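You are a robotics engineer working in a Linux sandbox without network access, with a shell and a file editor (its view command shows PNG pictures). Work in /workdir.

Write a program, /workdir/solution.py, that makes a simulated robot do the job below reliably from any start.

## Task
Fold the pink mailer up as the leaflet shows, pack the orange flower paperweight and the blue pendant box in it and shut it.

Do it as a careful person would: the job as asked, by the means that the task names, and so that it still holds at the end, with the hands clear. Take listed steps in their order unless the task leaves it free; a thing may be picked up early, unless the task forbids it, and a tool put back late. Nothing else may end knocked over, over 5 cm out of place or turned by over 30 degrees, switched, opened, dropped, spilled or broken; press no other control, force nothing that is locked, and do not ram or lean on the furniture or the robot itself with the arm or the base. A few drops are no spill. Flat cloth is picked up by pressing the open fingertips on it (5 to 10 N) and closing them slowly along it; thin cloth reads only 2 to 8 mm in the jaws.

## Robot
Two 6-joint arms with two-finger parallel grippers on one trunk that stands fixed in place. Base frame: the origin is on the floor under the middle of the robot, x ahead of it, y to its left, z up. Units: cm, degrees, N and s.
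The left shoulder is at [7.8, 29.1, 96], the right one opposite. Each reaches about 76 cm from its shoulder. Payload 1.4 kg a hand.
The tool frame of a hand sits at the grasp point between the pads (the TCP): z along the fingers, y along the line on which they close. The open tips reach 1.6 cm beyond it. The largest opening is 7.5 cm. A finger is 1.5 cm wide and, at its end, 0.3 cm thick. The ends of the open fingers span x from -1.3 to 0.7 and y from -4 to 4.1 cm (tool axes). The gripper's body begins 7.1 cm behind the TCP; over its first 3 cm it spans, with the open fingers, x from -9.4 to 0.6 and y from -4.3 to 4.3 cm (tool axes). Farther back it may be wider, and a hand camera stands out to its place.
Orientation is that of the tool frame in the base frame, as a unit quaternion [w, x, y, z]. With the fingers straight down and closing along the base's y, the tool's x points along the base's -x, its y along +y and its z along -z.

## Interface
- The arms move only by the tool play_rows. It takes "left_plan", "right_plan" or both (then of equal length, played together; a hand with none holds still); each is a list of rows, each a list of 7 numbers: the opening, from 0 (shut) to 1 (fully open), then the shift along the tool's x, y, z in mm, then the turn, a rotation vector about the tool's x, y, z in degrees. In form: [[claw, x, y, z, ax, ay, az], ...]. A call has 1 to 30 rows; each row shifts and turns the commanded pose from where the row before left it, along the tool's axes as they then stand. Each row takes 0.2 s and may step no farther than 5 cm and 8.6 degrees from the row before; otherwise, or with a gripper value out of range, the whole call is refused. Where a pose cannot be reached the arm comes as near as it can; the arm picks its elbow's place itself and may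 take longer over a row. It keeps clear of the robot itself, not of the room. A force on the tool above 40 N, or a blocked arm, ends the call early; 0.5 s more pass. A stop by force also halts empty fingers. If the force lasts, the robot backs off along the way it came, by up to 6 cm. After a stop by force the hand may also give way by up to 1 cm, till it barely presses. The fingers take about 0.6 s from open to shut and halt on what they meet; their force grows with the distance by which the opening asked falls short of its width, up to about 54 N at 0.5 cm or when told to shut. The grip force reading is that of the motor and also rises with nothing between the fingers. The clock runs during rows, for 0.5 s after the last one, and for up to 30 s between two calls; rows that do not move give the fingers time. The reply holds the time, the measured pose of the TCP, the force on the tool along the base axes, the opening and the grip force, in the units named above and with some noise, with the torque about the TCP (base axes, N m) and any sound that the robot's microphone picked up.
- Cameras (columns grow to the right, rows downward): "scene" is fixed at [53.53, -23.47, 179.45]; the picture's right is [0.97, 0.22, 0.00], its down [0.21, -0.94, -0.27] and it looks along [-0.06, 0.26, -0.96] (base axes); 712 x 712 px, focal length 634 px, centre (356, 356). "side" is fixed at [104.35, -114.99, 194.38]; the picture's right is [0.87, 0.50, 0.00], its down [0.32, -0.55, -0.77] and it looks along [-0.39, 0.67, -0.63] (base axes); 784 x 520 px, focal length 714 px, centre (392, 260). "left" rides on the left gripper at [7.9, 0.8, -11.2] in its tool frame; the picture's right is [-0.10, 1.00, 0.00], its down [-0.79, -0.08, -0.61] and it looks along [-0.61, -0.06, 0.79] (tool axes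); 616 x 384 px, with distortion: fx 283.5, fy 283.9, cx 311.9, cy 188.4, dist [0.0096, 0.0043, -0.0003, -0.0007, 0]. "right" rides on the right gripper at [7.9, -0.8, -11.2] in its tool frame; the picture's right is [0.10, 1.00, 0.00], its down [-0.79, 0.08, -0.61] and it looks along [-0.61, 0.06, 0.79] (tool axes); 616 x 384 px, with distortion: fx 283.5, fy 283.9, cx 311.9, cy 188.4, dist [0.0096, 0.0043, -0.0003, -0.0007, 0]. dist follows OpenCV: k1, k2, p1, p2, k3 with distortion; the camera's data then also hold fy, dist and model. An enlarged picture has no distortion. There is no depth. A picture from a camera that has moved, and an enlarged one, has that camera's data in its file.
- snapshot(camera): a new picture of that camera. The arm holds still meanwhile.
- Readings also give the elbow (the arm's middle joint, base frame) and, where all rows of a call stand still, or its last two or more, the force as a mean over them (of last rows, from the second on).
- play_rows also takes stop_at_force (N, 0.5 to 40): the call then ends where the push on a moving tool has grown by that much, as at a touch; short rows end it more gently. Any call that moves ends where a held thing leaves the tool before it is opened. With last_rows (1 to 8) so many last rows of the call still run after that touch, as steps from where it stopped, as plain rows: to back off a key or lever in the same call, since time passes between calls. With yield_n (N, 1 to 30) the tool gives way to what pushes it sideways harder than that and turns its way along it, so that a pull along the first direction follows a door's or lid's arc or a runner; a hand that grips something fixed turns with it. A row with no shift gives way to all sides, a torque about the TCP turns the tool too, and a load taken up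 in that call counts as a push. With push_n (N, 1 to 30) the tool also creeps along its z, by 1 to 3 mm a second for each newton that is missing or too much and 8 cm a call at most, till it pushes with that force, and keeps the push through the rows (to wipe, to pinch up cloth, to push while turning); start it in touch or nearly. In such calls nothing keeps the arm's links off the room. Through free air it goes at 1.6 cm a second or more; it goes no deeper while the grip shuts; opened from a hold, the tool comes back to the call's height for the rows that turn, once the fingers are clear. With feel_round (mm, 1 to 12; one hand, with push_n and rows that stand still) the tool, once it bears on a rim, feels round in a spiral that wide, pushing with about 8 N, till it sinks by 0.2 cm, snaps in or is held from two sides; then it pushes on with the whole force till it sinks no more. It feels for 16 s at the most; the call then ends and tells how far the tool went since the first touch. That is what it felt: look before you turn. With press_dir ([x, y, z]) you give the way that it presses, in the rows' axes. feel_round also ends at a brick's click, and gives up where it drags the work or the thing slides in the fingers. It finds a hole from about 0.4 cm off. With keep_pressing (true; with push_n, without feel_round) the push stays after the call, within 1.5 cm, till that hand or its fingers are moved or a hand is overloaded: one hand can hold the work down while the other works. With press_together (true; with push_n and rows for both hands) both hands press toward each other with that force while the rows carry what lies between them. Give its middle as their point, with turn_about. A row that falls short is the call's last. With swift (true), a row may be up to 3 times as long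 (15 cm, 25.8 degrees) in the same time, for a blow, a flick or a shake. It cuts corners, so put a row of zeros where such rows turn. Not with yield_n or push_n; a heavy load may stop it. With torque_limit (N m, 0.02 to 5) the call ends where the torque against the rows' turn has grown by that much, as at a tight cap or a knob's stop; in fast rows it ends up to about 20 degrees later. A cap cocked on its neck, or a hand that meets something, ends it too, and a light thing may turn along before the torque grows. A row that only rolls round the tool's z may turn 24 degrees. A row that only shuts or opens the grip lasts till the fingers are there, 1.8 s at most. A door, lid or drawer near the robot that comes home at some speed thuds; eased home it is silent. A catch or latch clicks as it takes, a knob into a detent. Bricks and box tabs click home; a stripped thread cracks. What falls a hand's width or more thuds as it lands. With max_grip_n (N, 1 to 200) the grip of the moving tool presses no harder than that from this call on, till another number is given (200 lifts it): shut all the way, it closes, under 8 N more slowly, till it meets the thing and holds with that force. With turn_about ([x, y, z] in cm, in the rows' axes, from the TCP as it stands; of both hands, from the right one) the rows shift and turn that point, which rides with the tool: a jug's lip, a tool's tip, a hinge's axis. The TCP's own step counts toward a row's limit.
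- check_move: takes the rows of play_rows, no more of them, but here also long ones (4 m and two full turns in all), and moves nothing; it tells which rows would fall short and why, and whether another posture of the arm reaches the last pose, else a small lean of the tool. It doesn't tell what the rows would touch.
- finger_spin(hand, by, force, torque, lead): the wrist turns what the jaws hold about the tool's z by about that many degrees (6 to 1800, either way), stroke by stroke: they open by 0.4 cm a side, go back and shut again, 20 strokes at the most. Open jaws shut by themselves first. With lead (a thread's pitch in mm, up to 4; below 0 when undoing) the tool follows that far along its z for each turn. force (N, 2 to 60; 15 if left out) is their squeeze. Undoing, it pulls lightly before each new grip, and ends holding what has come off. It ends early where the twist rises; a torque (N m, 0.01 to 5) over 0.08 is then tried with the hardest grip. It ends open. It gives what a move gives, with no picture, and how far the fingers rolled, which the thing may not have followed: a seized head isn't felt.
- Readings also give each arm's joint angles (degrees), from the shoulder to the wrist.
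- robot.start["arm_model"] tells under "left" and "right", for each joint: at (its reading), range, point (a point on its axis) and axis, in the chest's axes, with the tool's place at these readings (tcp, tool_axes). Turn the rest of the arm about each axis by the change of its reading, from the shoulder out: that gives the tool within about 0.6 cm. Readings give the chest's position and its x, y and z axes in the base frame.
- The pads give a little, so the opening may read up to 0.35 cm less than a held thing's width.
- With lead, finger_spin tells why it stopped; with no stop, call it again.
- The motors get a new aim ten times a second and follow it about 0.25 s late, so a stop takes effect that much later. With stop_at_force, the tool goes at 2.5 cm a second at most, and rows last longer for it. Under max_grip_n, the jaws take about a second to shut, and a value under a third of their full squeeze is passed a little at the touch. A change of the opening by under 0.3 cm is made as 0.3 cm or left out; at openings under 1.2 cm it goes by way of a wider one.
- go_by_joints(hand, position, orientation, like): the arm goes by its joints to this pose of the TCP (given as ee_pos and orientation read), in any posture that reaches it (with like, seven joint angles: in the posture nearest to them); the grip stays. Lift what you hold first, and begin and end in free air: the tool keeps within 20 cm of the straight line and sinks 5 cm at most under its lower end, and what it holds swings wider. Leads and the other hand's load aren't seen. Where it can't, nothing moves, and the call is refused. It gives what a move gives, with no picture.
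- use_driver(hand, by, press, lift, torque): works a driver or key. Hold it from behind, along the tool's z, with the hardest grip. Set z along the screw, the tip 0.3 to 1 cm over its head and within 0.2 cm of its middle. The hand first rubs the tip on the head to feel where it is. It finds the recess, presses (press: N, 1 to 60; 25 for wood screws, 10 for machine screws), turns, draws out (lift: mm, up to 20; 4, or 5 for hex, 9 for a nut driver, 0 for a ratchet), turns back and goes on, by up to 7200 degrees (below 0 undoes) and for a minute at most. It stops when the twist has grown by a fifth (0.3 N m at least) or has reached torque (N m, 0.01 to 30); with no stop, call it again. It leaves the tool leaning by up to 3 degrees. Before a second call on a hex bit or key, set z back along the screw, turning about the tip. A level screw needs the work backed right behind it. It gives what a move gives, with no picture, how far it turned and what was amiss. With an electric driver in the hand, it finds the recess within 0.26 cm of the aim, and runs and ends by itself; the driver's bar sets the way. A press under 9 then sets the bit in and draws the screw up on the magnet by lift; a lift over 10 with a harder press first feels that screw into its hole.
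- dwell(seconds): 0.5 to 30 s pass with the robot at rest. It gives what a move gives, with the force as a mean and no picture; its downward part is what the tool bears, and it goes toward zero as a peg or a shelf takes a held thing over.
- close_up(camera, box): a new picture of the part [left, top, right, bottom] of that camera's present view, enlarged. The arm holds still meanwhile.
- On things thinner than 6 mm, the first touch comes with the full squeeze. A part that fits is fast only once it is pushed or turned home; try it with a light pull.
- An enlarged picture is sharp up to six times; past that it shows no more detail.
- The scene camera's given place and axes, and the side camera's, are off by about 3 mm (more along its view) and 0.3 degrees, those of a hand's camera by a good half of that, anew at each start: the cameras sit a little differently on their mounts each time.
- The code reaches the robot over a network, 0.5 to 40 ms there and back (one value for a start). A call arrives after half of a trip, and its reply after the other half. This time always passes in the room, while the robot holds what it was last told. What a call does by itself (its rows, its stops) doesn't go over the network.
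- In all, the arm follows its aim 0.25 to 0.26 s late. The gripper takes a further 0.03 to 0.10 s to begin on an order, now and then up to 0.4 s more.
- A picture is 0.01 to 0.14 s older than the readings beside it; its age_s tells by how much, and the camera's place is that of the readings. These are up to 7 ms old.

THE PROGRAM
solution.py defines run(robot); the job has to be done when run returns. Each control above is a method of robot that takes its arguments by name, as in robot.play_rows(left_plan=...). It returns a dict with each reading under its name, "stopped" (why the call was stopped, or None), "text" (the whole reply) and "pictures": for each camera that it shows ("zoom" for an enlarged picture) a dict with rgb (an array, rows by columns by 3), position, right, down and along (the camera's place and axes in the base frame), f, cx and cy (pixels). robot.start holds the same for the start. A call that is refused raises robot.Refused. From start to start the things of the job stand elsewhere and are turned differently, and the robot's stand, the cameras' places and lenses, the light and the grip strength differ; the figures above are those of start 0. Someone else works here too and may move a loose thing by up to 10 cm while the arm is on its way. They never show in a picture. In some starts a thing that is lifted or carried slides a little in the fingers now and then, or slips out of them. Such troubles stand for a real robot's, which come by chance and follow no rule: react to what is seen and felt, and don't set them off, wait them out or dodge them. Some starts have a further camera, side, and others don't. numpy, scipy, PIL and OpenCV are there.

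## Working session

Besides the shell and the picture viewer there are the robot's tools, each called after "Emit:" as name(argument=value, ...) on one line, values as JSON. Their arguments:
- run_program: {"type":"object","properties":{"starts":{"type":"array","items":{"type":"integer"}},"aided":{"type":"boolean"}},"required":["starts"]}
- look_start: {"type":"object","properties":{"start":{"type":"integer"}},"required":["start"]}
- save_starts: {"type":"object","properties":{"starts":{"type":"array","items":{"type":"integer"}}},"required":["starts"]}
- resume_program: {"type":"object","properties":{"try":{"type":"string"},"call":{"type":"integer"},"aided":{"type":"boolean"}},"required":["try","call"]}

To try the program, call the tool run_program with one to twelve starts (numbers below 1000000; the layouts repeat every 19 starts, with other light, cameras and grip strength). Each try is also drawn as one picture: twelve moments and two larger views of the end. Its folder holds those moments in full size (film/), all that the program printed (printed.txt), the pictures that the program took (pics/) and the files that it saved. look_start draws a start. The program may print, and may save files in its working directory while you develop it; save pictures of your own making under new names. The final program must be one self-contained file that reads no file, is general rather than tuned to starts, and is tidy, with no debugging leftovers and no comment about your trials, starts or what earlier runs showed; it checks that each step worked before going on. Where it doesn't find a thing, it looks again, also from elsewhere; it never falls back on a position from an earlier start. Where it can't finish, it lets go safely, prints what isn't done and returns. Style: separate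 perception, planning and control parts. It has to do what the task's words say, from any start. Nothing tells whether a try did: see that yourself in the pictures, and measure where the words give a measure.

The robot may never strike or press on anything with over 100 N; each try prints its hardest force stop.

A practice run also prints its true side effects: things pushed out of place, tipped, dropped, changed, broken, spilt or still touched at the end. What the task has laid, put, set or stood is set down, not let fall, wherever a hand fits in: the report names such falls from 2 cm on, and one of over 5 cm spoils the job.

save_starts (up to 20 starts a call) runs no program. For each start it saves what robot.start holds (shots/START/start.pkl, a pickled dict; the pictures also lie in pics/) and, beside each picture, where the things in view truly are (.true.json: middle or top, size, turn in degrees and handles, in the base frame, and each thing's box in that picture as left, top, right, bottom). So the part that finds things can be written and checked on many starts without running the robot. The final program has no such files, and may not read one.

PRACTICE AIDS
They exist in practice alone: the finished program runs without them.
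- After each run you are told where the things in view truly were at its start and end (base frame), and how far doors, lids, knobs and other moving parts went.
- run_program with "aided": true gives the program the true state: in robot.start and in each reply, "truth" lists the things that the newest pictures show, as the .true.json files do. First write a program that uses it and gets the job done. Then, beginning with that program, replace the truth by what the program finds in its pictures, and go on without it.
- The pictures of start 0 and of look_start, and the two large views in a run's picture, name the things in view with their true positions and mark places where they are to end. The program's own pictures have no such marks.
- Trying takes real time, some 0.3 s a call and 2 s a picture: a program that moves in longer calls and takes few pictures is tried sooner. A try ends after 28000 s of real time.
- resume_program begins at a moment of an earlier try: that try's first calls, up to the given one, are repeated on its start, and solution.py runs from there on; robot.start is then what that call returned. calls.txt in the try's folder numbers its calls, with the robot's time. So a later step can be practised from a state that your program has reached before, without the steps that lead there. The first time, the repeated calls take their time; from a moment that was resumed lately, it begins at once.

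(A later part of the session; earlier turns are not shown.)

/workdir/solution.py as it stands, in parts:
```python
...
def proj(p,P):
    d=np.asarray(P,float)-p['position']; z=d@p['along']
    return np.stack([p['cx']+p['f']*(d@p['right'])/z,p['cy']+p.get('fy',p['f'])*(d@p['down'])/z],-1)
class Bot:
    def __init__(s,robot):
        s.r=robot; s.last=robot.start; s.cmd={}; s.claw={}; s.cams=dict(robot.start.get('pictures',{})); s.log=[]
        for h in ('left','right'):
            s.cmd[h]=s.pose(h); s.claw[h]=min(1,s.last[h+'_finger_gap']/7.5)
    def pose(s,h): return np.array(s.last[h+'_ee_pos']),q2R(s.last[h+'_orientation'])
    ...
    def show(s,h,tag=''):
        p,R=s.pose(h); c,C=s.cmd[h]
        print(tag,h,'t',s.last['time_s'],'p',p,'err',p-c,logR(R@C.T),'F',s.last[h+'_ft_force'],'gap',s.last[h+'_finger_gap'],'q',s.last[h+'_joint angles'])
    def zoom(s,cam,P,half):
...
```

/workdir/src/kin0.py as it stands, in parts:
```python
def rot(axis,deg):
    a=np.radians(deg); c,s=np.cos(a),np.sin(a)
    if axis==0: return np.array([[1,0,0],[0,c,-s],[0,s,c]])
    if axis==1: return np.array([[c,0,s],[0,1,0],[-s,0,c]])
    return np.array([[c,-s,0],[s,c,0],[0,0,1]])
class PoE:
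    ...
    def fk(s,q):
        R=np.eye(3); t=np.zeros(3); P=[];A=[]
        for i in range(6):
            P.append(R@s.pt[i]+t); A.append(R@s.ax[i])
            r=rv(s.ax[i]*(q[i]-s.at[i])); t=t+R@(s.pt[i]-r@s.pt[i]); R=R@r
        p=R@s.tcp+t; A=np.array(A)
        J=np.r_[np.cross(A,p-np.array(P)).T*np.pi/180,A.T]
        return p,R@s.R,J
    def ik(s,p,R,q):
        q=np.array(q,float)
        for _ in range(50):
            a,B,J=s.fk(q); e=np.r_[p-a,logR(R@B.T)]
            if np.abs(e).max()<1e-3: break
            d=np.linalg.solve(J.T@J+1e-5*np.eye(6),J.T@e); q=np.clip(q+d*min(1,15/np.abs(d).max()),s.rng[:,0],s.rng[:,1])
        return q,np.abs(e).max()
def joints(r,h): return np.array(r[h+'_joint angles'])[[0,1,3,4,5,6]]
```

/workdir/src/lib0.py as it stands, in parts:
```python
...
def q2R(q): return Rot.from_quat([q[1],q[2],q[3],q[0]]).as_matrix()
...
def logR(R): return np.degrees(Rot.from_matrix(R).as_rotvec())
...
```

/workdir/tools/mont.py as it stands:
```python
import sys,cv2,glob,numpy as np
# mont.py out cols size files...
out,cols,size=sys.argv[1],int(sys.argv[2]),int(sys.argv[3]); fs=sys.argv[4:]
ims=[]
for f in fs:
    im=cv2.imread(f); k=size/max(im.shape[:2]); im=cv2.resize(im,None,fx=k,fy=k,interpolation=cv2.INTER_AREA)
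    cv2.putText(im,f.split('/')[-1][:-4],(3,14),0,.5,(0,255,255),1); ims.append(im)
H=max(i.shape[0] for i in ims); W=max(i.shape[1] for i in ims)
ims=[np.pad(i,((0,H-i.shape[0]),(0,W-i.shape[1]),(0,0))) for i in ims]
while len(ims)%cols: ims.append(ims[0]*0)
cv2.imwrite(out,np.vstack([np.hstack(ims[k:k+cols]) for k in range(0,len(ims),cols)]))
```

Emit:
run_program(starts=[9,18])

```text
start 9: the program ran to its end; ended at 83 s after 84 calls; force stops 0; side effects: none; picture: runs/004_start9/film.png
truly, at the start (base frame, cm): pink mailer middle [41.8, 21.4, 74.1], turned -86.0 degrees; orange flower paperweight middle [52.8, -17.4, 76.2], turned -56.0 degrees; pink mailer inside top [42.2, 21.4, 74.3], turned -86.0 degrees; blue pendant box middle [61.5, -11.5, 76.1], turned -51.0 degrees; pink mailer front wall middle [34.1, 20.8, 74.1], turned to 0.0 degrees (shut 90.0, open 0.0); pink mailer left front ear middle [33.4, 31.5, 74.1], turned to -0.0 degrees (shut 90.0, open 0.0); pink mailer right front ear middle [35.0, 10.1, 74.1], turned to -0.0 degrees (shut 90.0, open 0.0); pink mailer left outer wall middle [41.0, 32.8, 74.1], turned to -0.0 degrees (shut 90.0, open 0.0); pink mailer right outer wall middle [42.7, 9.9, 74.1], turned to -0.0 degrees (shut 90.0, open 0.0); pink mailer left wall top middle [40.8, 35.8, 74.1], turned to -0.0 degrees (shut 90.0, open 0.0); pink mailer back wall middle [49.6, 21.9, 74.1], turned to -0.0 degrees (shut 90.0, open 0.0); pink mailer left inner wall middle [40.6, 38.7, 74.1], turned to -0.0 degrees (shut 90.0, open 0.0); pink mailer right wall top middle [42.9, 6.9, 74.1], turned to -0.0 degrees (shut 90.0, open 0.0); pink mailer left back ear middle [48.7, 32.6, 74.1], turned to 0.0 degrees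 (shut 90.0, open 0.0); pink mailer right back ear middle [50.3, 11.2, 74.1], turned to 0.0 degrees (shut 90.0, open 0.0); pink mailer right inner wall middle [43.1, 4.0, 74.1], turned to -0.0 degrees (shut 90.0, open 0.0)
truly, at the end (base frame, cm): pink mailer middle [41.8, 21.4, 74.1], turned -86.0 degrees; orange flower paperweight middle [52.8, -17.4, 76.2], turned -56.0 degrees; pink mailer inside top [42.2, 21.4, 74.3], turned -86.0 degrees; blue pendant box middle [61.5, -11.5, 76.1], turned -51.0 degrees; pink mailer back wall middle [49.6, 21.9, 74.1], turned to -0.0 degrees (shut 90.0, open 0.0); pink mailer right outer wall middle [42.7, 9.9, 74.1], turned to -0.0 degrees (shut 90.0, open 0.0); pink mailer front wall middle [34.1, 20.8, 74.1], turned to 0.0 degrees (shut 90.0, open 0.0); pink mailer right back ear middle [50.3, 11.2, 74.1], turned to 0.0 degrees (shut 90.0, open 0.0); pink mailer right wall top middle [42.9, 6.9, 74.1], turned to -0.0 degrees (shut 90.0, open 0.0); pink mailer lid middle [57.3, 22.5, 74.1], turned to -0.0 degrees (shut 90.0, open 0.0); pink mailer left outer wall middle [41.0, 32.8, 74.1], turned to -0.0 degrees (shut 90.0, open 0.0); pink mailer left back ear middle [48.7, 32.6, 74.1], turned to 0.0 degrees (shut 90.0, open 0.0); pink mailer right front ear middle [35.0, 10.1, 74.1], turned to -0.0 degrees (shut 90.0, open 0.0); pink mailer right lid wing middle [58.0, 12.9, 74.1], turned to 0.0 degrees (shut 90.0, open 0.0); pink mailer left front ear middle [33.4, 31.5, 74.1], turned to -0.0 degrees (shut 90.0, open 0.0); pink mailer right inner wall middle [43.1, 4.0, 74.1], turned to -0.0 degrees (shut 90.0, open 0.0)
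truly, parts that move: pink mailer front wall turns from 90 (shut) to 0 (open) degrees: 0 at the start, 0 to 0 on the way, 0 at the end; pink mailer left front ear turns from 90 (shut) to 0 (open) degrees: -0 at the start, -0 to -0 on the way, -0 at the end; pink mailer right front ear turns from 90 (shut) to 0 (open) degrees: -0 at the start, -0 to -0 on the way, -0 at the end; pink mailer left outer wall turns from 90 (shut) to 0 (open) degrees: -0 at the start, -0 to -0 on the way, -0 at the end; pink mailer right outer wall turns from 90 (shut) to 0 (open) degrees: -0 at the start, -0 to -0 on the way, -0 at the end; pink mailer left wall top turns from 90 (shut) to 0 (open) degrees: -0 at the start, -0 to -0 on the way, -0 at the end; pink mailer back wall turns from 90 (shut) to 0 (open) degrees: -0 at the start, -0 to -0 on the way, -0 at the end; pink mailer left inner wall turns from 90 (shut) to 0 (open) degrees: -0 at the start, -0 to -0 on the way, -0 at the end
59.95740342140198 82.9

start 18: the program ran to its end; ended at 82 s after 84 calls; force stops 0; side effects: none; picture: runs/004_start18/film.png
truly, at the start (base frame, cm): pink mailer middle [46.5, 23.8, 74.1], turned -114.0 degrees; orange flower paperweight middle [49.0, -13.9, 76.2], turned -143.0 degrees; pink mailer inside top [46.9, 23.6, 74.3], turned -114.0 degrees; blue pendant box middle [55.3, -22.3, 76.1], turned -138.0 degrees; pink mailer front wall middle [39.4, 26.9, 74.1], turned to 0.0 degrees (shut 90.0, open 0.0); pink mailer left front ear middle [43.9, 36.7, 74.1], turned to -0.0 degrees (shut 90.0, open 0.0); pink mailer right front ear middle [35.2, 17.1, 74.1], turned to -0.0 degrees (shut 90.0, open 0.0); pink mailer left outer wall middle [51.2,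 34.3, 74.1], turned to -0.0 degrees (shut 90.0, open 0.0); pink mailer right outer wall middle [41.8, 13.3, 74.1], turned to -0.0 degrees (shut 90.0, open 0.0); pink mailer left wall top middle [52.4, 37.0, 74.1], turned to -0.0 degrees (shut 90.0, open 0.0); pink mailer back wall middle [53.7, 20.6, 74.1], turned to -0.0 degrees (shut 90.0, open 0.0); pink mailer right wall top middle [40.6, 10.5, 74.1], turned to -0.0 degrees (shut 90.0, open 0.0); pink mailer left inner wall middle [53.6, 39.6, 74.1], turned to -0.0 degrees (shut 90.0, open 0.0); pink mailer right inner wall middle [39.4, 7.9, 74.1], turned to -0.0 degrees (shut 90.0, open 0.0); pink mailer left back ear middle [57.9, 30.4, 74.1], turned to 0.0 degrees (shut 90.0, open 0.0); pink mailer right back ear middle [49.1, 10.8, 74.1], turned to 0.0 degrees (shut 90.0, open 0.0)
truly, at the end (base frame, cm): pink mailer middle [46.5, 23.8, 74.1], turned -114.0 degrees; orange flower paperweight middle [49.0, -13.9, 76.2], turned -143.0 degrees; pink mailer inside top [46.9, 23.6, 74.3], turned -114.0 degrees; blue pendant box middle [55.3, -22.3, 76.1], turned -138.0 degrees; pink mailer right outer wall middle [41.8, 13.3, 74.1], turned to -0.0 degrees (shut 90.0, open 0.0); pink mailer front wall middle [39.4, 26.9, 74.1], turned to 0.0 degrees (shut 90.0, open 0.0); pink mailer right front ear middle [35.2, 17.1, 74.1], turned to -0.0 degrees (shut 90.0, open 0.0); pink mailer right wall top middle [40.6, 10.5, 74.1], turned to -0.0 degrees (shut 90.0, open 0.0); pink mailer back wall middle [53.7, 20.6, 74.1], turned to -0.0 degrees (shut 90.0, open 0.0); pink mailer right back ear middle [49.1, 10.8, 74.1], turned to 0.0 degrees (shut 90.0, open 0.0); pink mailer right inner wall middle [39.4, 7.9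, 74.1], turned to -0.0 degrees (shut 90.0, open 0.0); purple gift board middle [52.6, -18.7, 74.5], turned -143.0 degrees; pink mailer left outer wall middle [51.2, 34.3, 74.1], turned to -0.0 degrees (shut 90.0, open 0.0); pink mailer right lid wing middle [56.8, 8.7, 74.1], turned to 0.0 degrees (shut 90.0, open 0.0); pink mailer lid middle [60.6, 17.5, 74.1], turned to -0.0 degrees (shut 90.0, open 0.0); pink mailer left front ear middle [43.9, 36.7, 74.1], turned to -0.0 degrees (shut 90.0, open 0.0)
truly, parts that move: pink mailer front wall turns from 90 (shut) to 0 (open) degrees: 0 at the start, 0 to 0 on the way, 0 at the end; pink mailer left front ear turns from 90 (shut) to 0 (open) degrees: -0 at the start, -0 to -0 on the way, -0 at the end; pink mailer right front ear turns from 90 (shut) to 0 (open) degrees: -0 at the start, -0 to -0 on the way, -0 at the end; pink mailer left outer wall turns from 90 (shut) to 0 (open) degrees: -0 at the start, -0 to -0 on the way, -0 at the end; pink mailer right outer wall turns from 90 (shut) to 0 (open) degrees: -0 at the start, -0 to -0 on the way, -0 at the end; pink mailer left wall top turns from 90 (shut) to 0 (open) degrees: -0 at the start, -0 to -0 on the way, -0 at the end; pink mailer back wall turns from 90 (shut) to 0 (open) degrees: -0 at the start, -0 to -0 on the way, -0 at the end; pink mailer right wall top turns from 90 (shut) to 0 (open) degrees: -0 at the start, -0 to -0 on the way, -0 at the end
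60.682074785232544 82.3
```

```bash
cd /workdir; cat > tools/a1.py <<'E'
exec(open('src/lib0.py').read()); exec(open('src/kin0.py').read())
from scipy.optimize import least_squares
def nom(q,h,x):
    sy=1 if h=='left' else -1
    R=rot(2,-sy*q[0]); p=np.array([6,30*sy,96.])+R@[x[0],0,0]
    R=R@rot(1,q[1]); p=p+R@[0,0,x[1]]
    R=R@rot(1,q[2]); p=p+R@[-x[2],0,x[3]]
    R=R@rot(1,q[3]); p=p+R@[x[4],x[5],x[6]]
    R=R@rot(0,-sy*(q[4]-90)); R=R@rot(2,-sy*q[5]); p=p+R@[x[7],x[8],x[9]]
    return p,R
for s in (9,18):
    st,log=pickle.load(open(f'runs/004_start{s}/log.pkl','rb'))
    for h in ('left','right'):
        K=PoE(st,h); E=[];D=[];prev=joints(st,h); E2=[]
        for sub,cmd,r in log:
            q=joints(r,h); p,R,_=K.fk(q); E.append(np.r_[p-r[h+'_ee_pos'],logR(R@q2R(r[h+'_orientation']).T)])
            qc,_=K.ik(*cmd[h],q); qm,_=K.ik(np.array(r[h+'_ee_pos']),q2R(r[h+'_orientation']),q)
            D.append(np.r_[sub,qc-prev,qc-qm]); 
            if sub%2: prev=qm
        E=np.array(E);D=np.array(D)
        print(s,h,'fk err',E.mean(0),E.std(0))
        def res(x): return np.concatenate([np.r_[nom(joints(r,h),h,x)[0]-r[h+'_ee_pos'],.2*logR(nom(joints(r,h),h,x)[1]@q2R(r[h+'_orientation']).T)] for _,_,r in log])
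        o=least_squares(res,[2,26.4,6,24.5,0,0,7.4,4.45,0,16.6]); print(o.x,o.fun.reshape(-1,6).std(0),o.fun.reshape(-1,6).mean(0))
        for sub in (0,1,3,5):
            d=D[D[:,0]==sub]
            out=''
            for j in range(6):
                big=np.abs(d[:,1+j])>[1,1,1,2,2,3.5][j]
                sg=np.sign(d[big,1+j]); e=d[big,7+j]
                out+=f' | {e[sg>0].mean():5.2f}±{e[sg>0].std():.2f} {e[sg<0].mean():5.2f}±{e[sg<0].std():.2f}'
            print('  sub',sub,out)
E
python3 tools/a1.py 2>/dev/null
```

```text
9 left fk err [ 0.    0.01  0.    0.01 -0.01  0.01] [0.02 0.02 0.02 0.05 0.07 0.06]
[ 1.98 26.4   5.99 24.49 -0.03 -0.    7.4   4.41 -0.   16.64] [0.02 0.02 0.02 0.01 0.01 0.01] [-0. -0. -0.  0. -0.  0.]
  sub 0  |  0.38±0.25 -0.25±0.20 |  1.17±0.20 -1.15±0.39 |  1.01±0.37 -1.21±0.36 |  1.07±0.59 -1.16±0.54 |  1.11±0.40 -0.91±0.34 |  1.36±1.12 -0.70±0.49
  sub 1  |  0.32±0.23 -0.18±0.16 |  1.08±0.26 -1.09±0.40 |  0.89±0.36 -1.13±0.36 |  0.68±0.13 -0.83±0.38 |  0.85±0.14 -0.58±0.15 |  0.57±0.18 -0.37±0.18
  sub 3  |  0.60±0.06 -0.20±0.15 |  0.90±0.10 -0.71±0.00 |  0.89±0.21 -0.45±0.00 |  0.66±0.24 -0.71±0.47 |  0.81±0.23 -0.52±0.15 |  0.56±0.17 -0.47±0.21
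  sub 5  |  0.41±0.24 -0.19±0.21 |  1.05±0.31 -1.44±0.16 |  0.65±0.25 -1.15±0.35 |  0.69±0.31 -1.06±0.14 |  0.90±0.23 -0.51±0.14 |  0.64±0.18 -0.28±0.11
9 right fk err [ 0.    0.    0.01  0.   -0.   -0.01] [0.02 0.02 0.02 0.05 0.07 0.06]
[ 2.01 26.4   5.99 24.51  0.01  0.    7.4   4.4  -0.   16.62] [0.02 0.02 0.02 0.01 0.01 0.01] [-0. -0. -0.  0. -0. -0.]
  sub 0  |  0.30±0.26 -0.25±0.23 |  1.08±0.25 -0.58±0.96 |  0.42±0.98 -1.40±0.47 |  1.30±0.53 -0.57±0.98 |  1.29±0.25 -1.38±1.03 |  2.05±0.77 -1.83±1.01
  sub 1  |  0.22±0.27 -0.16±0.16 |  1.04±0.25 -0.58±0.89 |  0.32±0.94 -1.29±0.42 |  0.80±0.26 -0.29±0.66 |  0.80±0.05 -0.65±0.29 |  0.78±0.14 -0.68±0.11
  sub 3  |  0.57±0.29 -0.30±0.17 |  0.86±0.10 -0.99±0.17 |  0.56±0.23 -1.24±0.33 |  0.97±0.20 -0.87±0.09 |  0.85±0.07 -0.76±0.15 |  0.62±0.00 -0.60±0.07
  sub 5  |  0.42±0.20 -0.18±0.23 |  1.01±0.27 -0.95±0.04 |  0.40±0.00 -1.11±0.09 |  0.98±0.28 -0.71±0.10 |  0.71±0.21 -0.63±0.15 |  0.59±0.11 -0.95±0.16
18 left fk err [-0.    0.01 -0.    0.    0.02 -0.01] [0.02 0.02 0.02 0.05 0.06 0.06]
[ 1.98 26.38  6.03 24.48 -0.04  0.    7.41  4.41 -0.01 16.64] [0.02 0.02 0.02 0.01 0.01 0.01] [ 0.  0. -0. -0.  0. -0.]
  sub 0  |  0.23±0.15 -0.39±0.16 |  1.05±0.29 -1.34±0.36 |  1.01±0.63 -0.93±0.42 |  0.68±0.40 -0.88±0.46 |  0.80±0.25 -0.99±0.32 |  1.17±0.57 -0.82±0.48
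  sub 1  |  0.22±0.13 -0.35±0.18 |  1.06±0.28 -1.32±0.36 |  0.90±0.57 -0.93±0.43 |  0.44±0.32 -0.60±0.41 |  0.65±0.12 -0.66±0.17 |  0.64±0.13 -0.52±0.16
  sub 3  |  0.31±0.13 -0.49±0.17 |  1.03±0.15 -1.37±0.00 |  0.68±0.38 -0.61±0.00 |  0.54±0.13 -0.68±0.31 |  0.67±0.08 -0.65±0.17 |  0.58±0.15 -0.58±0.21
  sub 5  |  0.24±0.15 -0.42±0.12 |  0.98±0.23 -1.30±0.18 |  0.90±0.06 -1.05±0.18 |  0.42±0.14 -0.80±0.12 |  0.62±0.16 -0.63±0.13 |  0.55±0.17 -0.65±0.15
18 right fk err [ 0.01 -0.    0.01 -0.01  0.    0.01] [0.02 0.02 0.02 0.05 0.07 0.05]
[ 2.02 26.39  5.98 24.51  0.01  0.01  7.37  4.4  -0.01 16.63] [0.02 0.02 0.02 0.01 0.01 0.01] [ 0.  0. -0. -0.  0.  0.]
  sub 0  |  0.42±0.22 -0.27±0.20 |  0.79±0.19 -0.48±1.04 |  0.61±0.79 -0.85±0.29 |  1.02±0.54 -0.90±1.19 |  1.24±0.41 -1.12±0.74 |  2.06±0.69 -1.93±1.00
  sub 1  |  0.29±0.25 -0.22±0.19 |  0.77±0.19 -0.44±0.98 |  0.44±0.74 -0.80±0.27 |  0.60±0.18 -0.55±0.71 |  0.60±0.11 -0.56±0.28 |  0.63±0.20 -0.72±0.21
  sub 3  |  0.59±0.21 -0.19±0.08 |  0.84±0.19 -1.09±0.29 |  0.93±0.11 -0.96±0.32 |  0.71±0.22 -0.74±0.32 |  0.74±0.10 -0.62±0.22 |  0.88±0.00 -0.75±0.03
  sub 5  |  0.50±0.11 -0.31±0.19 |  1.00±0.11 -1.04±0.23 |  0.60±0.00 -0.85±0.34 |  0.92±0.36 -0.98±0.37 |  0.60±0.18 -0.39±0.17 |  0.70±0.10 -0.59±0.25
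```

```bash
cd /workdir; cat > src/lib1.py <<'E'
import numpy as np, cv2, pickle, time
from scipy.spatial.transform import Rotation as Rot
np.set_printoptions(precision=2,suppress=True,linewidth=200)
def q2R(q): return Rot.from_quat([q[1],q[2],q[3],q[0]]).as_matrix()
def rv(v): return cv2.Rodrigues(np.radians(np.asarray(v,float)))[0]
def logR(R): return np.degrees(Rot.from_matrix(R).as_rotvec())
def unit(v): v=np.asarray(v,float); return v/np.linalg.norm(v)
def rot(axis,deg):
    a=np.radians(deg); c,s=np.cos(a),np.sin(a)
    if axis==0: return np.array([[1,0,0],[0,c,-s],[0,s,c]])
    if axis==1: return np.array([[c,0,s],[0,1,0],[-s,0,c]])
    return np.array([[c,-s,0],[s,c,0],[0,0,1]])
DOWN=np.diag([-1.,1,-1])
def tool(z,x):
    z=unit(z); x=np.asarray(x,float); x=unit(x-z*(x@z)); return np.c_[x,np.cross(z,x),z]
def proj(p,P):
    d=np.asarray(P,float)-p['position']; z=d@p['along']
    return np.stack([p['cx']+p['f']*(d@p['right'])/z,p['cy']+p.get('fy',p['f'])*(d@p['down'])/z],-1)
SIDE={'left':1,'right':-1}
LIM=np.array([[-148,173],[-88,118],[2,175],[-88,88],[2,178],[-118,118.]])
BAND=np.array([.3,1.05,.9,.7,.65,.6])
def fk(h,q,jac=False):
    sy=SIDE[h]; P=[np.array([6,30*sy,96.])]; A=[np.array([0,0,-sy])]
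    R=rot(2,-sy*q[0]); P.append(P[0]+R[:,0]*2); A+= [R[:,1]]*3
    R=R@rot(1,q[1]); P.append(P[1]+R[:,2]*26.4)
    R=R@rot(1,q[2]); P.append(P[2]+R@[-6,0,24.5])
    R=R@rot(1,q[3]); P.append(P[3]+R[:,2]*7.4); A.append(-sy*R[:,0])
    R=R@rot(0,-sy*(q[4]-90)); P.append(P[4]); A.append(-sy*R[:,2])
    R=R@rot(2,-sy*q[5]); p=P[4]+R@[4.4,0,16.63]
    if not jac: return p,R
    A=np.array(A); P=np.array(P)
    return p,R,np.r_[np.cross(A,p-P).T*np.pi/180,A.T],P
def ik(h,p,R):
    sy=SIDE[h]; w=p-R@[4.4,0,16.63]-[6,30*sy,96]
    az=np.degrees(np.arctan2(w[1],w[0])); M=rot(2,-az)@R; z=M[:,2]
    pitch=np.degrees(np.arctan2(z[0],z[2]))%360; a5=np.degrees(np.arcsin(np.clip(-z[1],-1,1)))
    N=rot(0,-a5)@rot(1,-pitch)@M; a6=np.degrees(np.arctan2(N[1,0],N[0,0]))
    r=np.hypot(w[0],w[1])-2-7.4*np.sin(np.radians(pitch)); zz=w[2]-7.4*np.cos(np.radians(pitch))
    L1,L2=26.4,np.hypot(6,24.5); c=(r*r+zz*zz-L1*L1-L2*L2)/(2*L1*L2)
    e=np.arccos(np.clip(c,-1,1)); q2=np.degrees(np.arctan2(r,zz)-np.arctan2(L2*np.sin(e),L1+L2*np.cos(e))); q3=np.degrees(e+np.arctan2(6,24.5))
    q=np.array([-sy*az,q2,q3,pitch-q2-q3,90-sy*a5,-sy*a6])
    return q,min((q-LIM[:,0]).min(),(LIM[:,1]-q).min(),np.degrees(e) if c<1 else (1-c)*100)
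def joints(r,h): return np.array(r[h+'_joint angles'])[[0,1,3,4,5,6]]
TIP=np.array([-.3,0,1.6])
class Bot:
    def __init__(s,robot):
        s.r=robot; s.last=robot.start; s.cmd={}; s.claw={}; s.cams=dict(robot.start.get('pictures',{})); s.want={}; s.dir={}; s.off={h:np.zeros(3) for h in SIDE}; s.T={}
        for h in SIDE:
            s.cmd[h]=s.pose(h); s.claw[h]=min(1,s.last[h+'_finger_gap']/7.5); s.want[h]=s.pose(h); s.dir[h]=np.zeros(6)
        s.note(robot.start)
    def note(s,r):
        s.last=r
        for t in r.get('truth',[]): s.T[t['name'].replace('pink mailer ','')]=t
        return r
    def pose(s,h): return np.array(s.last[h+'_ee_pos']),q2R(s.last[h+'_orientation'])
    def tip(s,h): p,R=s.pose(h); return p+R@TIP+s.off[h]
    def wtip(s,h): p,R=s.want[h]; return p+R@TIP+s.off[h]
    def row(s,h,p1,R1,c):
        p,R=s.cmd[h]; d=logR(R.T@R1); t=R.T@(p1-p)
        k=min(1,8.5/max(1e-9,np.linalg.norm(d)),4.95/max(1e-9,np.linalg.norm(t)))
        s.cmd[h]=(p+R@t*k,R@rv(d*k)); return [float(x) for x in (c,*(t*10*k),*(d*k))]
    def rows(s,h,way,step=3.,turn=6.,ff=1.):
        p,R=s.want[h]; c=s.claw[h]; out=[]; q=ik(h,p,R)[0]; p=p+R@TIP
        for w in way:
            p1=p if w[0] is None else np.asarray(w[0],float)-s.off[h]; R1=R if w[1] is None else w[1]
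            c=c if len(w)<3 or w[2] is None else w[2]
            d=logR(R.T@R1); n=max(1,int(np.ceil(max(np.linalg.norm(p1-p)/step,np.linalg.norm(d)/turn)-1e-6)))
            for k in range(1,n+1):
                Rk=R@rv(d*k/n); pk=p+(p1-p)*k/n-Rk@TIP
                qk,m=ik(h,pk,Rk)
                if m<0: print('UNREACHABLE',h,pk,qk)
                s.dir[h]=np.clip(s.dir[h]+(qk-q)/.15,-1,1); q=qk
                out.append(s.row(h,*fk(h,q+ff*BAND*s.dir[h]),c))
            p,R=p1,R1
        s.want[h]=(p-R@TIP,R); s.claw[h]=c
        return out
    def play(s,plans,**kw):
        n=max(len(v) for v in plans.values())
        plans={h:v+[[s.claw[h],0,0,0,0,0,0]]*(n-len(v)) for h,v in plans.items()}
        for k in range(0,n,30):
            s.note(s.r.play_rows(**{h+'_plan':v[k:k+30] for h,v in plans.items()},**kw))
            if s.last['stopped']:
                print('STOP',s.last['stopped'])
                for h in plans: s.cmd[h]=s.want[h]=s.pose(h)
                break
        return s.last
    def go(s,h,way,step=3.,turn=6.,ff=1.,**kw): return s.play({h:s.rows(h,way,step,turn,ff)},**kw)
    def both(s,l,r,step=3.,turn=6.,**kw): return s.play({'left':s.rows('left',l,step,turn),'right':s.rows('right',r,step,turn)},**kw)
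    def settle(s,h,tol=.12,n=4):
        for _ in range(n):
            if np.linalg.norm(s.tip(h)-s.wtip(h))<tol: break
            qm=ik(h,*s.pose(h))[0]; e=ik(h,*s.want[h])[0]-qm; qc=ik(h,*s.cmd[h])[0]
            for j in range(6):
                if abs(e[j])<[.08,.1,.1,.2,.2,.5][j]: continue
                held=(qc[j]-qm[j])*np.sign(e[j])
                qc[j]=qm[j]+e[j]+np.sign(e[j])*max(held,BAND[j]*.7); s.dir[h][j]=np.sign(e[j])
            s.play({h:[s.row(h,*fk(h,qc),s.claw[h])]})
    def show(s,h,tag=''):
        p,R=s.pose(h); c,C=s.want[h]
        print(tag,h,'t',s.last['time_s'],'tip',s.tip(h),'err',s.tip(h)-s.wtip(h),logR(R@C.T),'F',s.last[h+'_ft_force'],'gap',s.last[h+'_finger_gap'])
    def snap(s,cam):
        s.note(s.r.snapshot(camera=cam)); s.cams[cam]=s.last['pictures'][cam]; return s.cams[cam]
    def zoom(s,cam,P,half):
        c=s.cams[cam]; u=proj(c,P); r=half*c['f']/((np.asarray(P)-c['position'])@c['along'])
        H,W=c['rgb'].shape[:2]
        s.note(s.r.close_up(camera=cam,box=[int(max(0,u[0]-r)),int(max(0,u[1]-r)),int(min(W,u[0]+r)),int(min(H,u[1]+r))]))
        return s.last['pictures']['zoom']
    def frame(s):
        m=s.T['pink mailer']; s.MR=rot(2,m['yaw']); s.Mp=np.array([*m['centre'][:2],74.0])
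    def M(s,*p): return s.Mp+s.MR@np.array(p,float)
    def D(s,*p): return s.MR@np.array(p,float)
    def angles(s): return {k:t['now'] for k,t in s.T.items() if 'now' in t and abs(t['now'])>1}
E
cat > src/e3.py <<'E'
def run(robot):
    b=Bot(robot); b.frame(); log=[]
    b.go('left',[([22,52,98],DOWN)]); b.show('left'); b.settle('left'); b.show('left')
    b.zoom('scene',b.M(0,7,0),23)
    for P in [(11,-2),(-11,-2),(7,16),(-7,16)]: b.zoom('scene',b.M(*P,0),11.5)
    rng=np.random.default_rng(1)
    for it in range(12):
        p=b.M(rng.uniform(-8,8),rng.uniform(-5,5),rng.uniform(3,8))
        R=rv([0,0,rng.uniform(-80,80)])@DOWN; R=rv([rng.uniform(-20,20),rng.uniform(-25,5),0])@R
        b.go('left',[(p,R,it%2)]); b.show('left'); b.settle('left'); b.show('left','   ')
        c=b.snap('left'); log.append((c,b.pose('left'),joints(b.last,'left')))
    pickle.dump((b.Mp,b.MR,log),open('log.pkl','wb'))
    c=b.cams['side']; P=np.array([45,10,92.]); a=unit(P-c['position'])
    z=unit(np.cross(a,np.cross([0,0,-1],a))); z=z*np.sign(-z[2]); 
    for x,cl in ((np.cross(a,z),0),(-a,1),(-a,0)):
        R=tool(z,x); print(ik('left',P-R@TIP,R))
        if ik('left',P-R@TIP,R)[1]>0:
            b.go('left',[(P,R,cl),(None,None),(None,None)]); b.settle('left'); b.zoom('side',P-z*10,16); b.zoom('side',P-z*4,7)
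E
python3 - <<'E'
exec(open('/workdir/src/lib1.py').read())
for h in SIDE:
    q=np.array([20,30,80,50,70,40.]); print(ik(h,*fk(h,q)))
print(fk('left',[26.91,8.79,89.05,82.09,89.47,26.56]))
E
cat src/lib1.py src/e3.py > solution.py
```

```text
(array([20., 30., 80., 50., 70., 40.]), np.float64(37.99999999999993))
(array([20., 30., 80., 50., 70., 40.]), np.float64(37.99999999999993))
(array([ 29.31,  15.79, 100.68]), array([[-1.  ,  0.01, -0.  ],
       [ 0.01,  1.  , -0.01],
       [ 0.  , -0.01, -1.  ]]))
```

Emit:
run_program(starts=[9], aided=true)

```text
start 9: the program crashed; ended at 11 s after 14 calls; force stops 0; side effects: none; picture: runs/005_start9/film.png
truly, at the start (base frame, cm): pink mailer middle [41.8, 21.4, 74.1], turned -86.0 degrees; orange flower paperweight middle [52.8, -17.4, 76.2], turned -56.0 degrees; pink mailer inside top [42.2, 21.4, 74.3], turned -86.0 degrees; blue pendant box middle [61.5, -11.5, 76.1], turned -51.0 degrees; pink mailer front wall middle [34.1, 20.8, 74.1], turned to 0.0 degrees (shut 90.0, open 0.0); pink mailer left front ear middle [33.4, 31.5, 74.1], turned to -0.0 degrees (shut 90.0, open 0.0); pink mailer right front ear middle [35.0, 10.1, 74.1], turned to -0.0 degrees (shut 90.0, open 0.0); pink mailer left outer wall middle [41.0, 32.8, 74.1], turned to -0.0 degrees (shut 90.0, open 0.0); pink mailer right outer wall middle [42.7, 9.9, 74.1], turned to -0.0 degrees (shut 90.0, open 0.0); pink mailer left wall top middle [40.8, 35.8, 74.1], turned to -0.0 degrees (shut 90.0, open 0.0); pink mailer back wall middle [49.6, 21.9, 74.1], turned to -0.0 degrees (shut 90.0, open 0.0); pink mailer left inner wall middle [40.6, 38.7, 74.1], turned to -0.0 degrees (shut 90.0, open 0.0); pink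 mailer right wall top middle [42.9, 6.9, 74.1], turned to -0.0 degrees (shut 90.0, open 0.0); pink mailer left back ear middle [48.7, 32.6, 74.1], turned to 0.0 degrees (shut 90.0, open 0.0); pink mailer right back ear middle [50.3, 11.2, 74.1], turned to 0.0 degrees (shut 90.0, open 0.0); pink mailer right inner wall middle [43.1, 4.0, 74.1], turned to -0.0 degrees (shut 90.0, open 0.0)
truly, at the end (base frame, cm): pink mailer middle [41.8, 21.4, 74.1], turned -86.0 degrees; orange flower paperweight middle [52.8, -17.4, 76.2], turned -56.0 degrees; pink mailer inside top [42.2, 21.4, 74.3], turned -86.0 degrees; blue pendant box middle [61.5, -11.5, 76.1], turned -51.0 degrees; pink mailer back wall middle [49.6, 21.9, 74.1], turned to -0.0 degrees (shut 90.0, open 0.0); pink mailer front wall middle [34.1, 20.8, 74.1], turned to 0.0 degrees (shut 90.0, open 0.0); pink mailer right back ear middle [50.3, 11.2, 74.1], turned to 0.0 degrees (shut 90.0, open 0.0); pink mailer left back ear middle [48.7, 32.6, 74.1], turned to 0.0 degrees (shut 90.0, open 0.0); pink mailer right outer wall middle [42.7, 9.9, 74.1], turned to -0.0 degrees (shut 90.0, open 0.0); pink mailer lid middle [57.3, 22.5, 74.1], turned to -0.0 degrees (shut 90.0, open 0.0); pink mailer left outer wall middle [41.0, 32.8, 74.1], turned to -0.0 degrees (shut 90.0, open 0.0); pink mailer right wall top middle [42.9, 6.9, 74.1], turned to -0.0 degrees (shut 90.0, open 0.0); pink mailer left wall top middle [40.8, 35.8, 74.1], turned to -0.0 degrees (shut 90.0, open 0.0); pink mailer right lid wing middle [58.0, 12.9, 74.1], turned to 0.0 degrees (shut 90.0, open 0.0); pink mailer right front ear middle [35.0, 10.1, 74.1], turned to -0.0 degrees (shut 90.0, open 0.0); pink mailer left lid wing middle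 [56.6, 32.1, 74.1], turned to 0.0 degrees (shut 90.0, open 0.0)
truly, parts that move: pink mailer front wall turns from 90 (shut) to 0 (open) degrees: 0 at the start, 0 to 0 on the way, 0 at the end; pink mailer left front ear turns from 90 (shut) to 0 (open) degrees: -0 at the start, -0 to -0 on the way, -0 at the end; pink mailer right front ear turns from 90 (shut) to 0 (open) degrees: -0 at the start, -0 to -0 on the way, -0 at the end; pink mailer left outer wall turns from 90 (shut) to 0 (open) degrees: -0 at the start, -0 to -0 on the way, -0 at the end; pink mailer right outer wall turns from 90 (shut) to 0 (open) degrees: -0 at the start, -0 to -0 on the way, -0 at the end; pink mailer left wall top turns from 90 (shut) to 0 (open) degrees: -0 at the start, -0 to -0 on the way, -0 at the end; pink mailer back wall turns from 90 (shut) to 0 (open) degrees: -0 at the start, -0 to -0 on the way, -0 at the end; pink mailer left inner wall turns from 90 (shut) to 0 (open) degrees: -0 at the start, -0 to -0 on the way, -0 at the end
 left t 2.8 tip [21.92 51.98 97.8 ] err [-0.08 -0.02 -0.2 ] [-0.34  0.23  1.15] F [-4.3, -3.9, -2.9] gap 7.5
 left t 4.2 tip [22.05 52.01 97.96] err [ 0.05  0.01 -0.04] [-0.23 -0.11 -0.46] F [-0.4, 1.4, -4.0] gap 7.5
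 left t 7.9 tip [45.65 21.53 77.68] err [-0.66  0.01 -0.04] [ 0.16  0.71 -2.16] F [-6.5, 0.7, 0.7] gap 0.0
    left t 10.8 tip [46.07 21.54 77.67] err [-0.23  0.01 -0.05] [ 0.07  0.48 -0.26] F [4.7, 0.3, -1.4] gap 0.0
Traceback (most recent call last):
  File "solution.py", line 123, in run
    c=b.snap('left'); log.append((c,b.pose('left'),joints(b.last,'left')))
                                    ~~~~~~^^^^^^^^
  File "solution.py", line 55, in pose
    def pose(s,h): return np.array(s.last[h+'_ee_pos']),q2R(s.last[h+'_orientation'])
                                   ~~~~~~^^^^^^^^^^^^^
KeyError: 'left_ee_pos'
```

```bash
cd /workdir; sed -i 's/^        s.last=r$/        s.last={**s.last,**r}/' src/lib1.py; cat src/lib1.py src/e3.py > solution.py
```

```text
(no output)
```

Emit:
resume_program(try="005_start9", call=0, aided=true)

```text
refused: call: 1 to 14 in that try
```

Emit:
resume_program(try="005_start9", call=1, aided=true)

```text
start 9: the program crashed; ended at 7 s after 5 calls; force stops 0; side effects: none; picture: runs/006_start9/film.png
truly, at the start (base frame, cm): pink mailer middle [41.8, 21.4, 74.1], turned -86.0 degrees; orange flower paperweight middle [52.8, -17.4, 76.2], turned -56.0 degrees; pink mailer inside top [42.2, 21.4, 74.3], turned -86.0 degrees; blue pendant box middle [61.5, -11.5, 76.1], turned -51.0 degrees; pink mailer front wall middle [34.1, 20.8, 74.1], turned to 0.0 degrees (shut 90.0, open 0.0); pink mailer left front ear middle [33.4, 31.5, 74.1], turned to -0.0 degrees (shut 90.0, open 0.0); pink mailer right front ear middle [35.0, 10.1, 74.1], turned to -0.0 degrees (shut 90.0, open 0.0); pink mailer left outer wall middle [41.0, 32.8, 74.1], turned to -0.0 degrees (shut 90.0, open 0.0); pink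 mailer right outer wall middle [42.7, 9.9, 74.1], turned to -0.0 degrees (shut 90.0, open 0.0); pink mailer left wall top middle [40.8, 35.8, 74.1], turned to -0.0 degrees (shut 90.0, open 0.0); pink mailer back wall middle [49.6, 21.9, 74.1], turned to -0.0 degrees (shut 90.0, open 0.0); pink mailer left inner wall middle [40.6, 38.7, 74.1], turned to -0.0 degrees (shut 90.0, open 0.0); pink mailer right wall top middle [42.9, 6.9, 74.1], turned to -0.0 degrees (shut 90.0, open 0.0); pink mailer left back ear middle [48.7, 32.6, 74.1], turned to 0.0 degrees (shut 90.0, open 0.0); pink mailer right back ear middle [50.3, 11.2, 74.1], turned to 0.0 degrees (shut 90.0, open 0.0); pink mailer right inner wall middle [43.1, 4.0, 74.1], turned to -0.0 degrees (shut 90.0, open 0.0)
truly, at the end (base frame, cm): pink mailer middle [41.8, 21.4, 74.1], turned -86.0 degrees; orange flower paperweight middle [52.8, -17.4, 76.2], turned -56.0 degrees; pink mailer inside top [42.2, 21.4, 74.3], turned -86.0 degrees; blue pendant box middle [61.5, -11.5, 76.1], turned -51.0 degrees; pink mailer left inner wall middle [40.6, 38.7, 74.1], turned to -0.0 degrees (shut 90.0, open 0.0); pink mailer left front ear middle [33.4, 31.5, 74.1], turned to -0.0 degrees (shut 90.0, open 0.0); pink mailer left wall top middle [40.8, 35.8, 74.1], turned to -0.0 degrees (shut 90.0, open 0.0); pink mailer left outer wall middle [41.0, 32.8, 74.1], turned to -0.0 degrees (shut 90.0, open 0.0); pink mailer left back ear middle [48.7, 32.6, 74.1], turned to 0.0 degrees (shut 90.0, open 0.0); pink mailer front wall middle [34.1, 20.8, 74.1], turned to 0.0 degrees (shut 90.0, open 0.0)
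truly, parts that move: pink mailer front wall turns from 90 (shut) to 0 (open) degrees: 0 at the start, 0 to 0 on the way, 0 at the end; pink mailer left front ear turns from 90 (shut) to 0 (open) degrees: -0 at the start, -0 to -0 on the way, -0 at the end; pink mailer right front ear turns from 90 (shut) to 0 (open) degrees: -0 at the start, -0 to -0 on the way, -0 at the end; pink mailer left outer wall turns from 90 (shut) to 0 (open) degrees: -0 at the start, -0 to -0 on the way, -0 at the end; pink mailer right outer wall turns from 90 (shut) to 0 (open) degrees: -0 at the start, -0 to -0 on the way, -0 at the end; pink mailer left wall top turns from 90 (shut) to 0 (open) degrees: -0 at the start, -0 to -0 on the way, -0 at the end; pink mailer back wall turns from 90 (shut) to 0 (open) degrees: -0 at the start, -0 to -0 on the way, -0 at the end; pink mailer left inner wall turns from 90 (shut) to 0 (open) degrees: -0 at the start, -0 to -0 on the way, -0 at the end
 left t 3.5 tip [22.   52.29 98.08] err [-0.    0.29  0.08] [-0.11  0.   -1.26] F [-1.5, -2.6, -3.7] gap 7.5
 left t 6.6 tip [21.93 51.88 97.77] err [-0.07 -0.12 -0.23] [-0.57  0.46  0.57] F [0.1, -0.3, 1.3] gap 7.5
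Traceback (most recent call last):
  File "solution.py", line 116, in run
    b.zoom('scene',b.M(0,7,0),23)
    ~~~~~~^^^^^^^^^^^^^^^^^^^^^^^
  File "solution.py", line 104, in zoom
    c=s.cams[cam]; u=proj(c,P); r=half*c['f']/((np.asarray(P)-c['position'])@c['along'])
      ~~~~~~^^^^^
KeyError: 'scene'
```

```bash
cd /workdir; cat > src/dev1.py <<'E'
import base64, zlib
class Counted:
    def __init__(s,robot,n=0): s.robot=robot; s.n=n; s.start=robot.start; s.Refused=robot.Refused
    def __getattr__(s,name):
        def call(**kw):
            s.n+=1; return getattr(s.robot,name)(**kw)
        return call
def mark(b,name):
    d={k:v for k,v in b.__dict__.items() if k!='r'}
    d['last']={k:v for k,v in b.last.items() if k!='pictures'}
    d['cams']={c:{**p,'rgb':np.zeros(p['rgb'].shape,np.uint8)} for c,p in b.cams.items()}
    open(f'mark_{name}.pkl','wb').write(zlib.compress(pickle.dumps((b.r.n,d)))); print('MARK',name,'call',b.r.n)
def begin(robot):
    if STATE is None: return Bot(Counted(robot))
    n,d=pickle.loads(zlib.decompress(base64.b64decode(STATE))); b=Bot.__new__(Bot); b.__dict__.update(d); b.r=Counted(robot,n); return b
E
cat > b1.sh <<'E'
#!/bin/bash
# b1.sh exp [run mark]
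( cat src/lib1.py src/dev1.py; [ -f src/extra1.py ] && cat src/extra1.py; cat src/$1.py
if [ -n "$2" ]; then echo "STATE='$(base64 -w0 runs/$2/mark_$3.pkl)'"; grep "MARK $3 " runs/$2/printed.txt >&2; else echo STATE=None; fi ) > solution.py
E
chmod +x b1.sh; sed -i 's/b=Bot(robot)/b=begin(robot)/' src/e3.py; ./b1.sh e3
```

```text
(no output)
```

Emit:
run_program(starts=[9], aided=true)

```text
start 9: the program ran to its end; ended at 82 s after 86 calls; force stops 0; side effects: none; picture: runs/007_start9/film.png
truly, at the start (base frame, cm): pink mailer middle [41.8, 21.4, 74.1], turned -86.0 degrees; orange flower paperweight middle [52.8, -17.4, 76.2], turned -56.0 degrees; pink mailer inside top [42.2, 21.4, 74.3], turned -86.0 degrees; blue pendant box middle [61.5, -11.5, 76.1], turned -51.0 degrees; pink mailer front wall middle [34.1, 20.8, 74.1], turned to 0.0 degrees (shut 90.0, open 0.0); pink mailer left front ear middle [33.4, 31.5, 74.1], turned to -0.0 degrees (shut 90.0, open 0.0); pink mailer right front ear middle [35.0, 10.1, 74.1], turned to -0.0 degrees (shut 90.0, open 0.0); pink mailer left outer wall middle [41.0, 32.8, 74.1], turned to -0.0 degrees (shut 90.0, open 0.0); pink mailer right outer wall middle [42.7, 9.9, 74.1], turned to -0.0 degrees (shut 90.0, open 0.0); pink mailer left wall top middle [40.8, 35.8, 74.1], turned to -0.0 degrees (shut 90.0, open 0.0); pink mailer back wall middle [49.6, 21.9, 74.1], turned to -0.0 degrees (shut 90.0, open 0.0); pink mailer left inner wall middle [40.6, 38.7, 74.1], turned to -0.0 degrees (shut 90.0, open 0.0); pink mailer right wall top middle [42.9, 6.9, 74.1], turned to -0.0 degrees (shut 90.0, open 0.0); pink mailer left back ear middle [48.7, 32.6, 74.1], turned to 0.0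 degrees (shut 90.0, open 0.0); pink mailer right back ear middle [50.3, 11.2, 74.1], turned to 0.0 degrees (shut 90.0, open 0.0); pink mailer right inner wall middle [43.1, 4.0, 74.1], turned to -0.0 degrees (shut 90.0, open 0.0)
truly, at the end (base frame, cm): pink mailer middle [41.8, 21.4, 74.1], turned -86.0 degrees; orange flower paperweight middle [52.8, -17.4, 76.2], turned -56.0 degrees; pink mailer inside top [42.2, 21.4, 74.3], turned -86.0 degrees; blue pendant box middle [61.5, -11.5, 76.1], turned -51.0 degrees; pink mailer right outer wall middle [42.7, 9.9, 74.1], turned to -0.0 degrees (shut 90.0, open 0.0); pink mailer right wall top middle [42.9, 6.9, 74.1], turned to -0.0 degrees (shut 90.0, open 0.0); pink mailer right back ear middle [50.3, 11.2, 74.1], turned to 0.0 degrees (shut 90.0, open 0.0); pink mailer right inner wall middle [43.1, 4.0, 74.1], turned to -0.0 degrees (shut 90.0, open 0.0); pink mailer right front ear middle [35.0, 10.1, 74.1], turned to -0.0 degrees (shut 90.0, open 0.0); pink mailer back wall middle [49.6, 21.9, 74.1], turned to -0.0 degrees (shut 90.0, open 0.0); pink mailer right lid wing middle [58.0, 12.9, 74.1], turned to 0.0 degrees (shut 90.0, open 0.0); pink mailer front wall middle [34.1, 20.8, 74.1], turned to 0.0 degrees (shut 90.0, open 0.0); pink mailer lid middle [57.3, 22.5, 74.1], turned to -0.0 degrees (shut 90.0, open 0.0); pink mailer left back ear middle [48.7, 32.6, 74.1], turned to 0.0 degrees (shut 90.0, open 0.0); pink mailer left outer wall middle [41.0, 32.8, 74.1], turned to -0.0 degrees (shut 90.0, open 0.0); pink mailer tuck flap middle [64.5, 23.0, 74.1], turned to -0.0 degrees (shut 90.0, open 0.0)
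truly, parts that move: pink mailer front wall turns from 90 (shut) to 0 (open) degrees: 0 at the start, 0 to 0 on the way, 0 at the end; pink mailer left front ear turns from 90 (shut) to 0 (open) degrees: -0 at the start, -0 to -0 on the way, -0 at the end; pink mailer right front ear turns from 90 (shut) to 0 (open) degrees: -0 at the start, -0 to -0 on the way, -0 at the end; pink mailer left outer wall turns from 90 (shut) to 0 (open) degrees: -0 at the start, -0 to -0 on the way, -0 at the end; pink mailer right outer wall turns from 90 (shut) to 0 (open) degrees: -0 at the start, -0 to -0 on the way, -0 at the end; pink mailer left wall top turns from 90 (shut) to 0 (open) degrees: -0 at the start, -0 to -0 on the way, -0 at the end; pink mailer back wall turns from 90 (shut) to 0 (open) degrees: -0 at the start, -0 to -0 on the way, -0 at the end; pink mailer left inner wall turns from 90 (shut) to 0 (open) degrees: -0 at the start, -0 to -0 on the way, -0 at the end
0.06 -0.11  0.23] F [4.0, -1.7, -0.9] gap 7.5
 left t 21.8 tip [44.18 24.53 78.23] err [-0.31  0.21 -0.28] [ 0.53  0.87 -0.39] F [6.8, -0.7, -1.1] gap 0.0
    left t 22.5 tip [44.46 24.27 78.52] err [-0.03 -0.05  0.  ] [-0.37 -0.01  0.65] F [7.4, -1.1, -1.5] gap 0.0
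 left t 24.2 tip [39.36 25.73 80.61] err [ 0.26 -0.23 -0.14] [-0.69 -0.63  1.05] F [-6.7, 1.8, 0.5] gap 7.48
    left t 27.1 tip [39.05 25.89 80.62] err [-0.05 -0.08 -0.13] [-0.13  0.13  0.08] F [5.8, -0.9, -0.8] gap 7.48
 left t 28.9 tip [44.54 14.08 79.9 ] err [-0.02 -0.11  0.19] [ 0.24 -0.16  0.04] F [-10.0, 2.9, 0.1] gap 0.0
    left t 30.3 tip [44.55 14.11 79.76] err [-0.01 -0.08  0.06] [-0.16  0.11  0.24] F [0.1, -1.1, 2.7] gap 0.0
 left t 33.7 tip [37.82 20.82 79.93] err [-0.17 -0.05 -0.19] [-0.25  0.66 -1.64] F [5.7, -2.0, -1.5] gap 7.48
    left t 36.0 tip [37.94 20.82 80.13] err [-0.04 -0.06  0.02] [0.   0.06 0.08] F [-7.8, 1.5, 0.3] gap 7.48
 left t 40.6 tip [41.32 28.83 79.1 ] err [-0.25  0.06 -0.2 ] [0.24 0.55 1.52] F [6.7, -2.0, -1.9] gap 0.0
    left t 42.8 tip [41.54 28.84 79.29] err [-0.03  0.07 -0.01] [ 0.02 -0.09  0.32] F [-3.8, 0.4, 0.3] gap 0.0
 left t 45.8 tip [39.39 19.93 80.97] err [-0.12  0.18 -0.23] [ 0.09  0.7  -1.97] F [7.3, -1.0, -1.3] gap 7.5
    left t 49.0 tip [39.62 19.73 81.35] err [ 0.11 -0.02  0.16] [-0.06 -0.11 -0.15] F [3.5, -0.4, 1.2] gap 7.5
 left t 51.2 tip [44.56 27.45 80.46] err [-0.04  0.21  0.05] [ 0.4  -0.05 -0.27] F [-7.7, -1.6, 0.3] gap 0.0
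    left t 54.1 tip [44.47 27.22 80.35] err [-0.12 -0.03 -0.06] [0.21 0.43 0.19] F [2.7, 2.0, -0.2] gap 0.0
 left t 56.1 tip [37.21 25.89 81.26] err [-0.07 -0.15 -0.02] [-0.53  0.64 -0.54] F [5.7, 0.8, -1.4] gap 7.5
    left t 59.0 tip [37.66 25.95 81.59] err [ 0.38 -0.08  0.32] [-0.05 -0.86 -0.06] F [5.4, -1.3, -0.7] gap 7.5
 left t 60.3 tip [36.49 24.74 80.11] err [-0.14  0.07 -0.12] [-0.17  0.72  1.23] F [5.7, -1.0, -1.2] gap 0.0
    left t 61.0 tip [36.62 24.69 80.17] err [-0.01  0.03 -0.06] [ 0.25  0.26 -0.9 ] F [5.6, -1.4, -2.0] gap 0.0
 left t 63.4 tip [42.68 26.48 80.94] err [-0.19  0.43 -0.09] [ 1.18  0.19 -0.45] F [-6.9, -0.7, 0.6] gap 7.45
    left t 65.5 tip [42.85 26.02 80.97] err [-0.03 -0.02 -0.06] [-0.12  0.01 -0.07] F [0.4, -0.1, 2.8] gap 7.45
(array([  9.79,  55.06,  48.33,  85.36,  41.64, -11.63]), np.float64(2.639781199387471))
(array([ 5.61, 47.07, 70.21, 76.02, 42.44, 72.24]), np.float64(11.98385753285811))
(array([ 5.61, 47.07, 70.21, 76.02, 42.44, 72.24]), np.float64(11.98385753285811))
```

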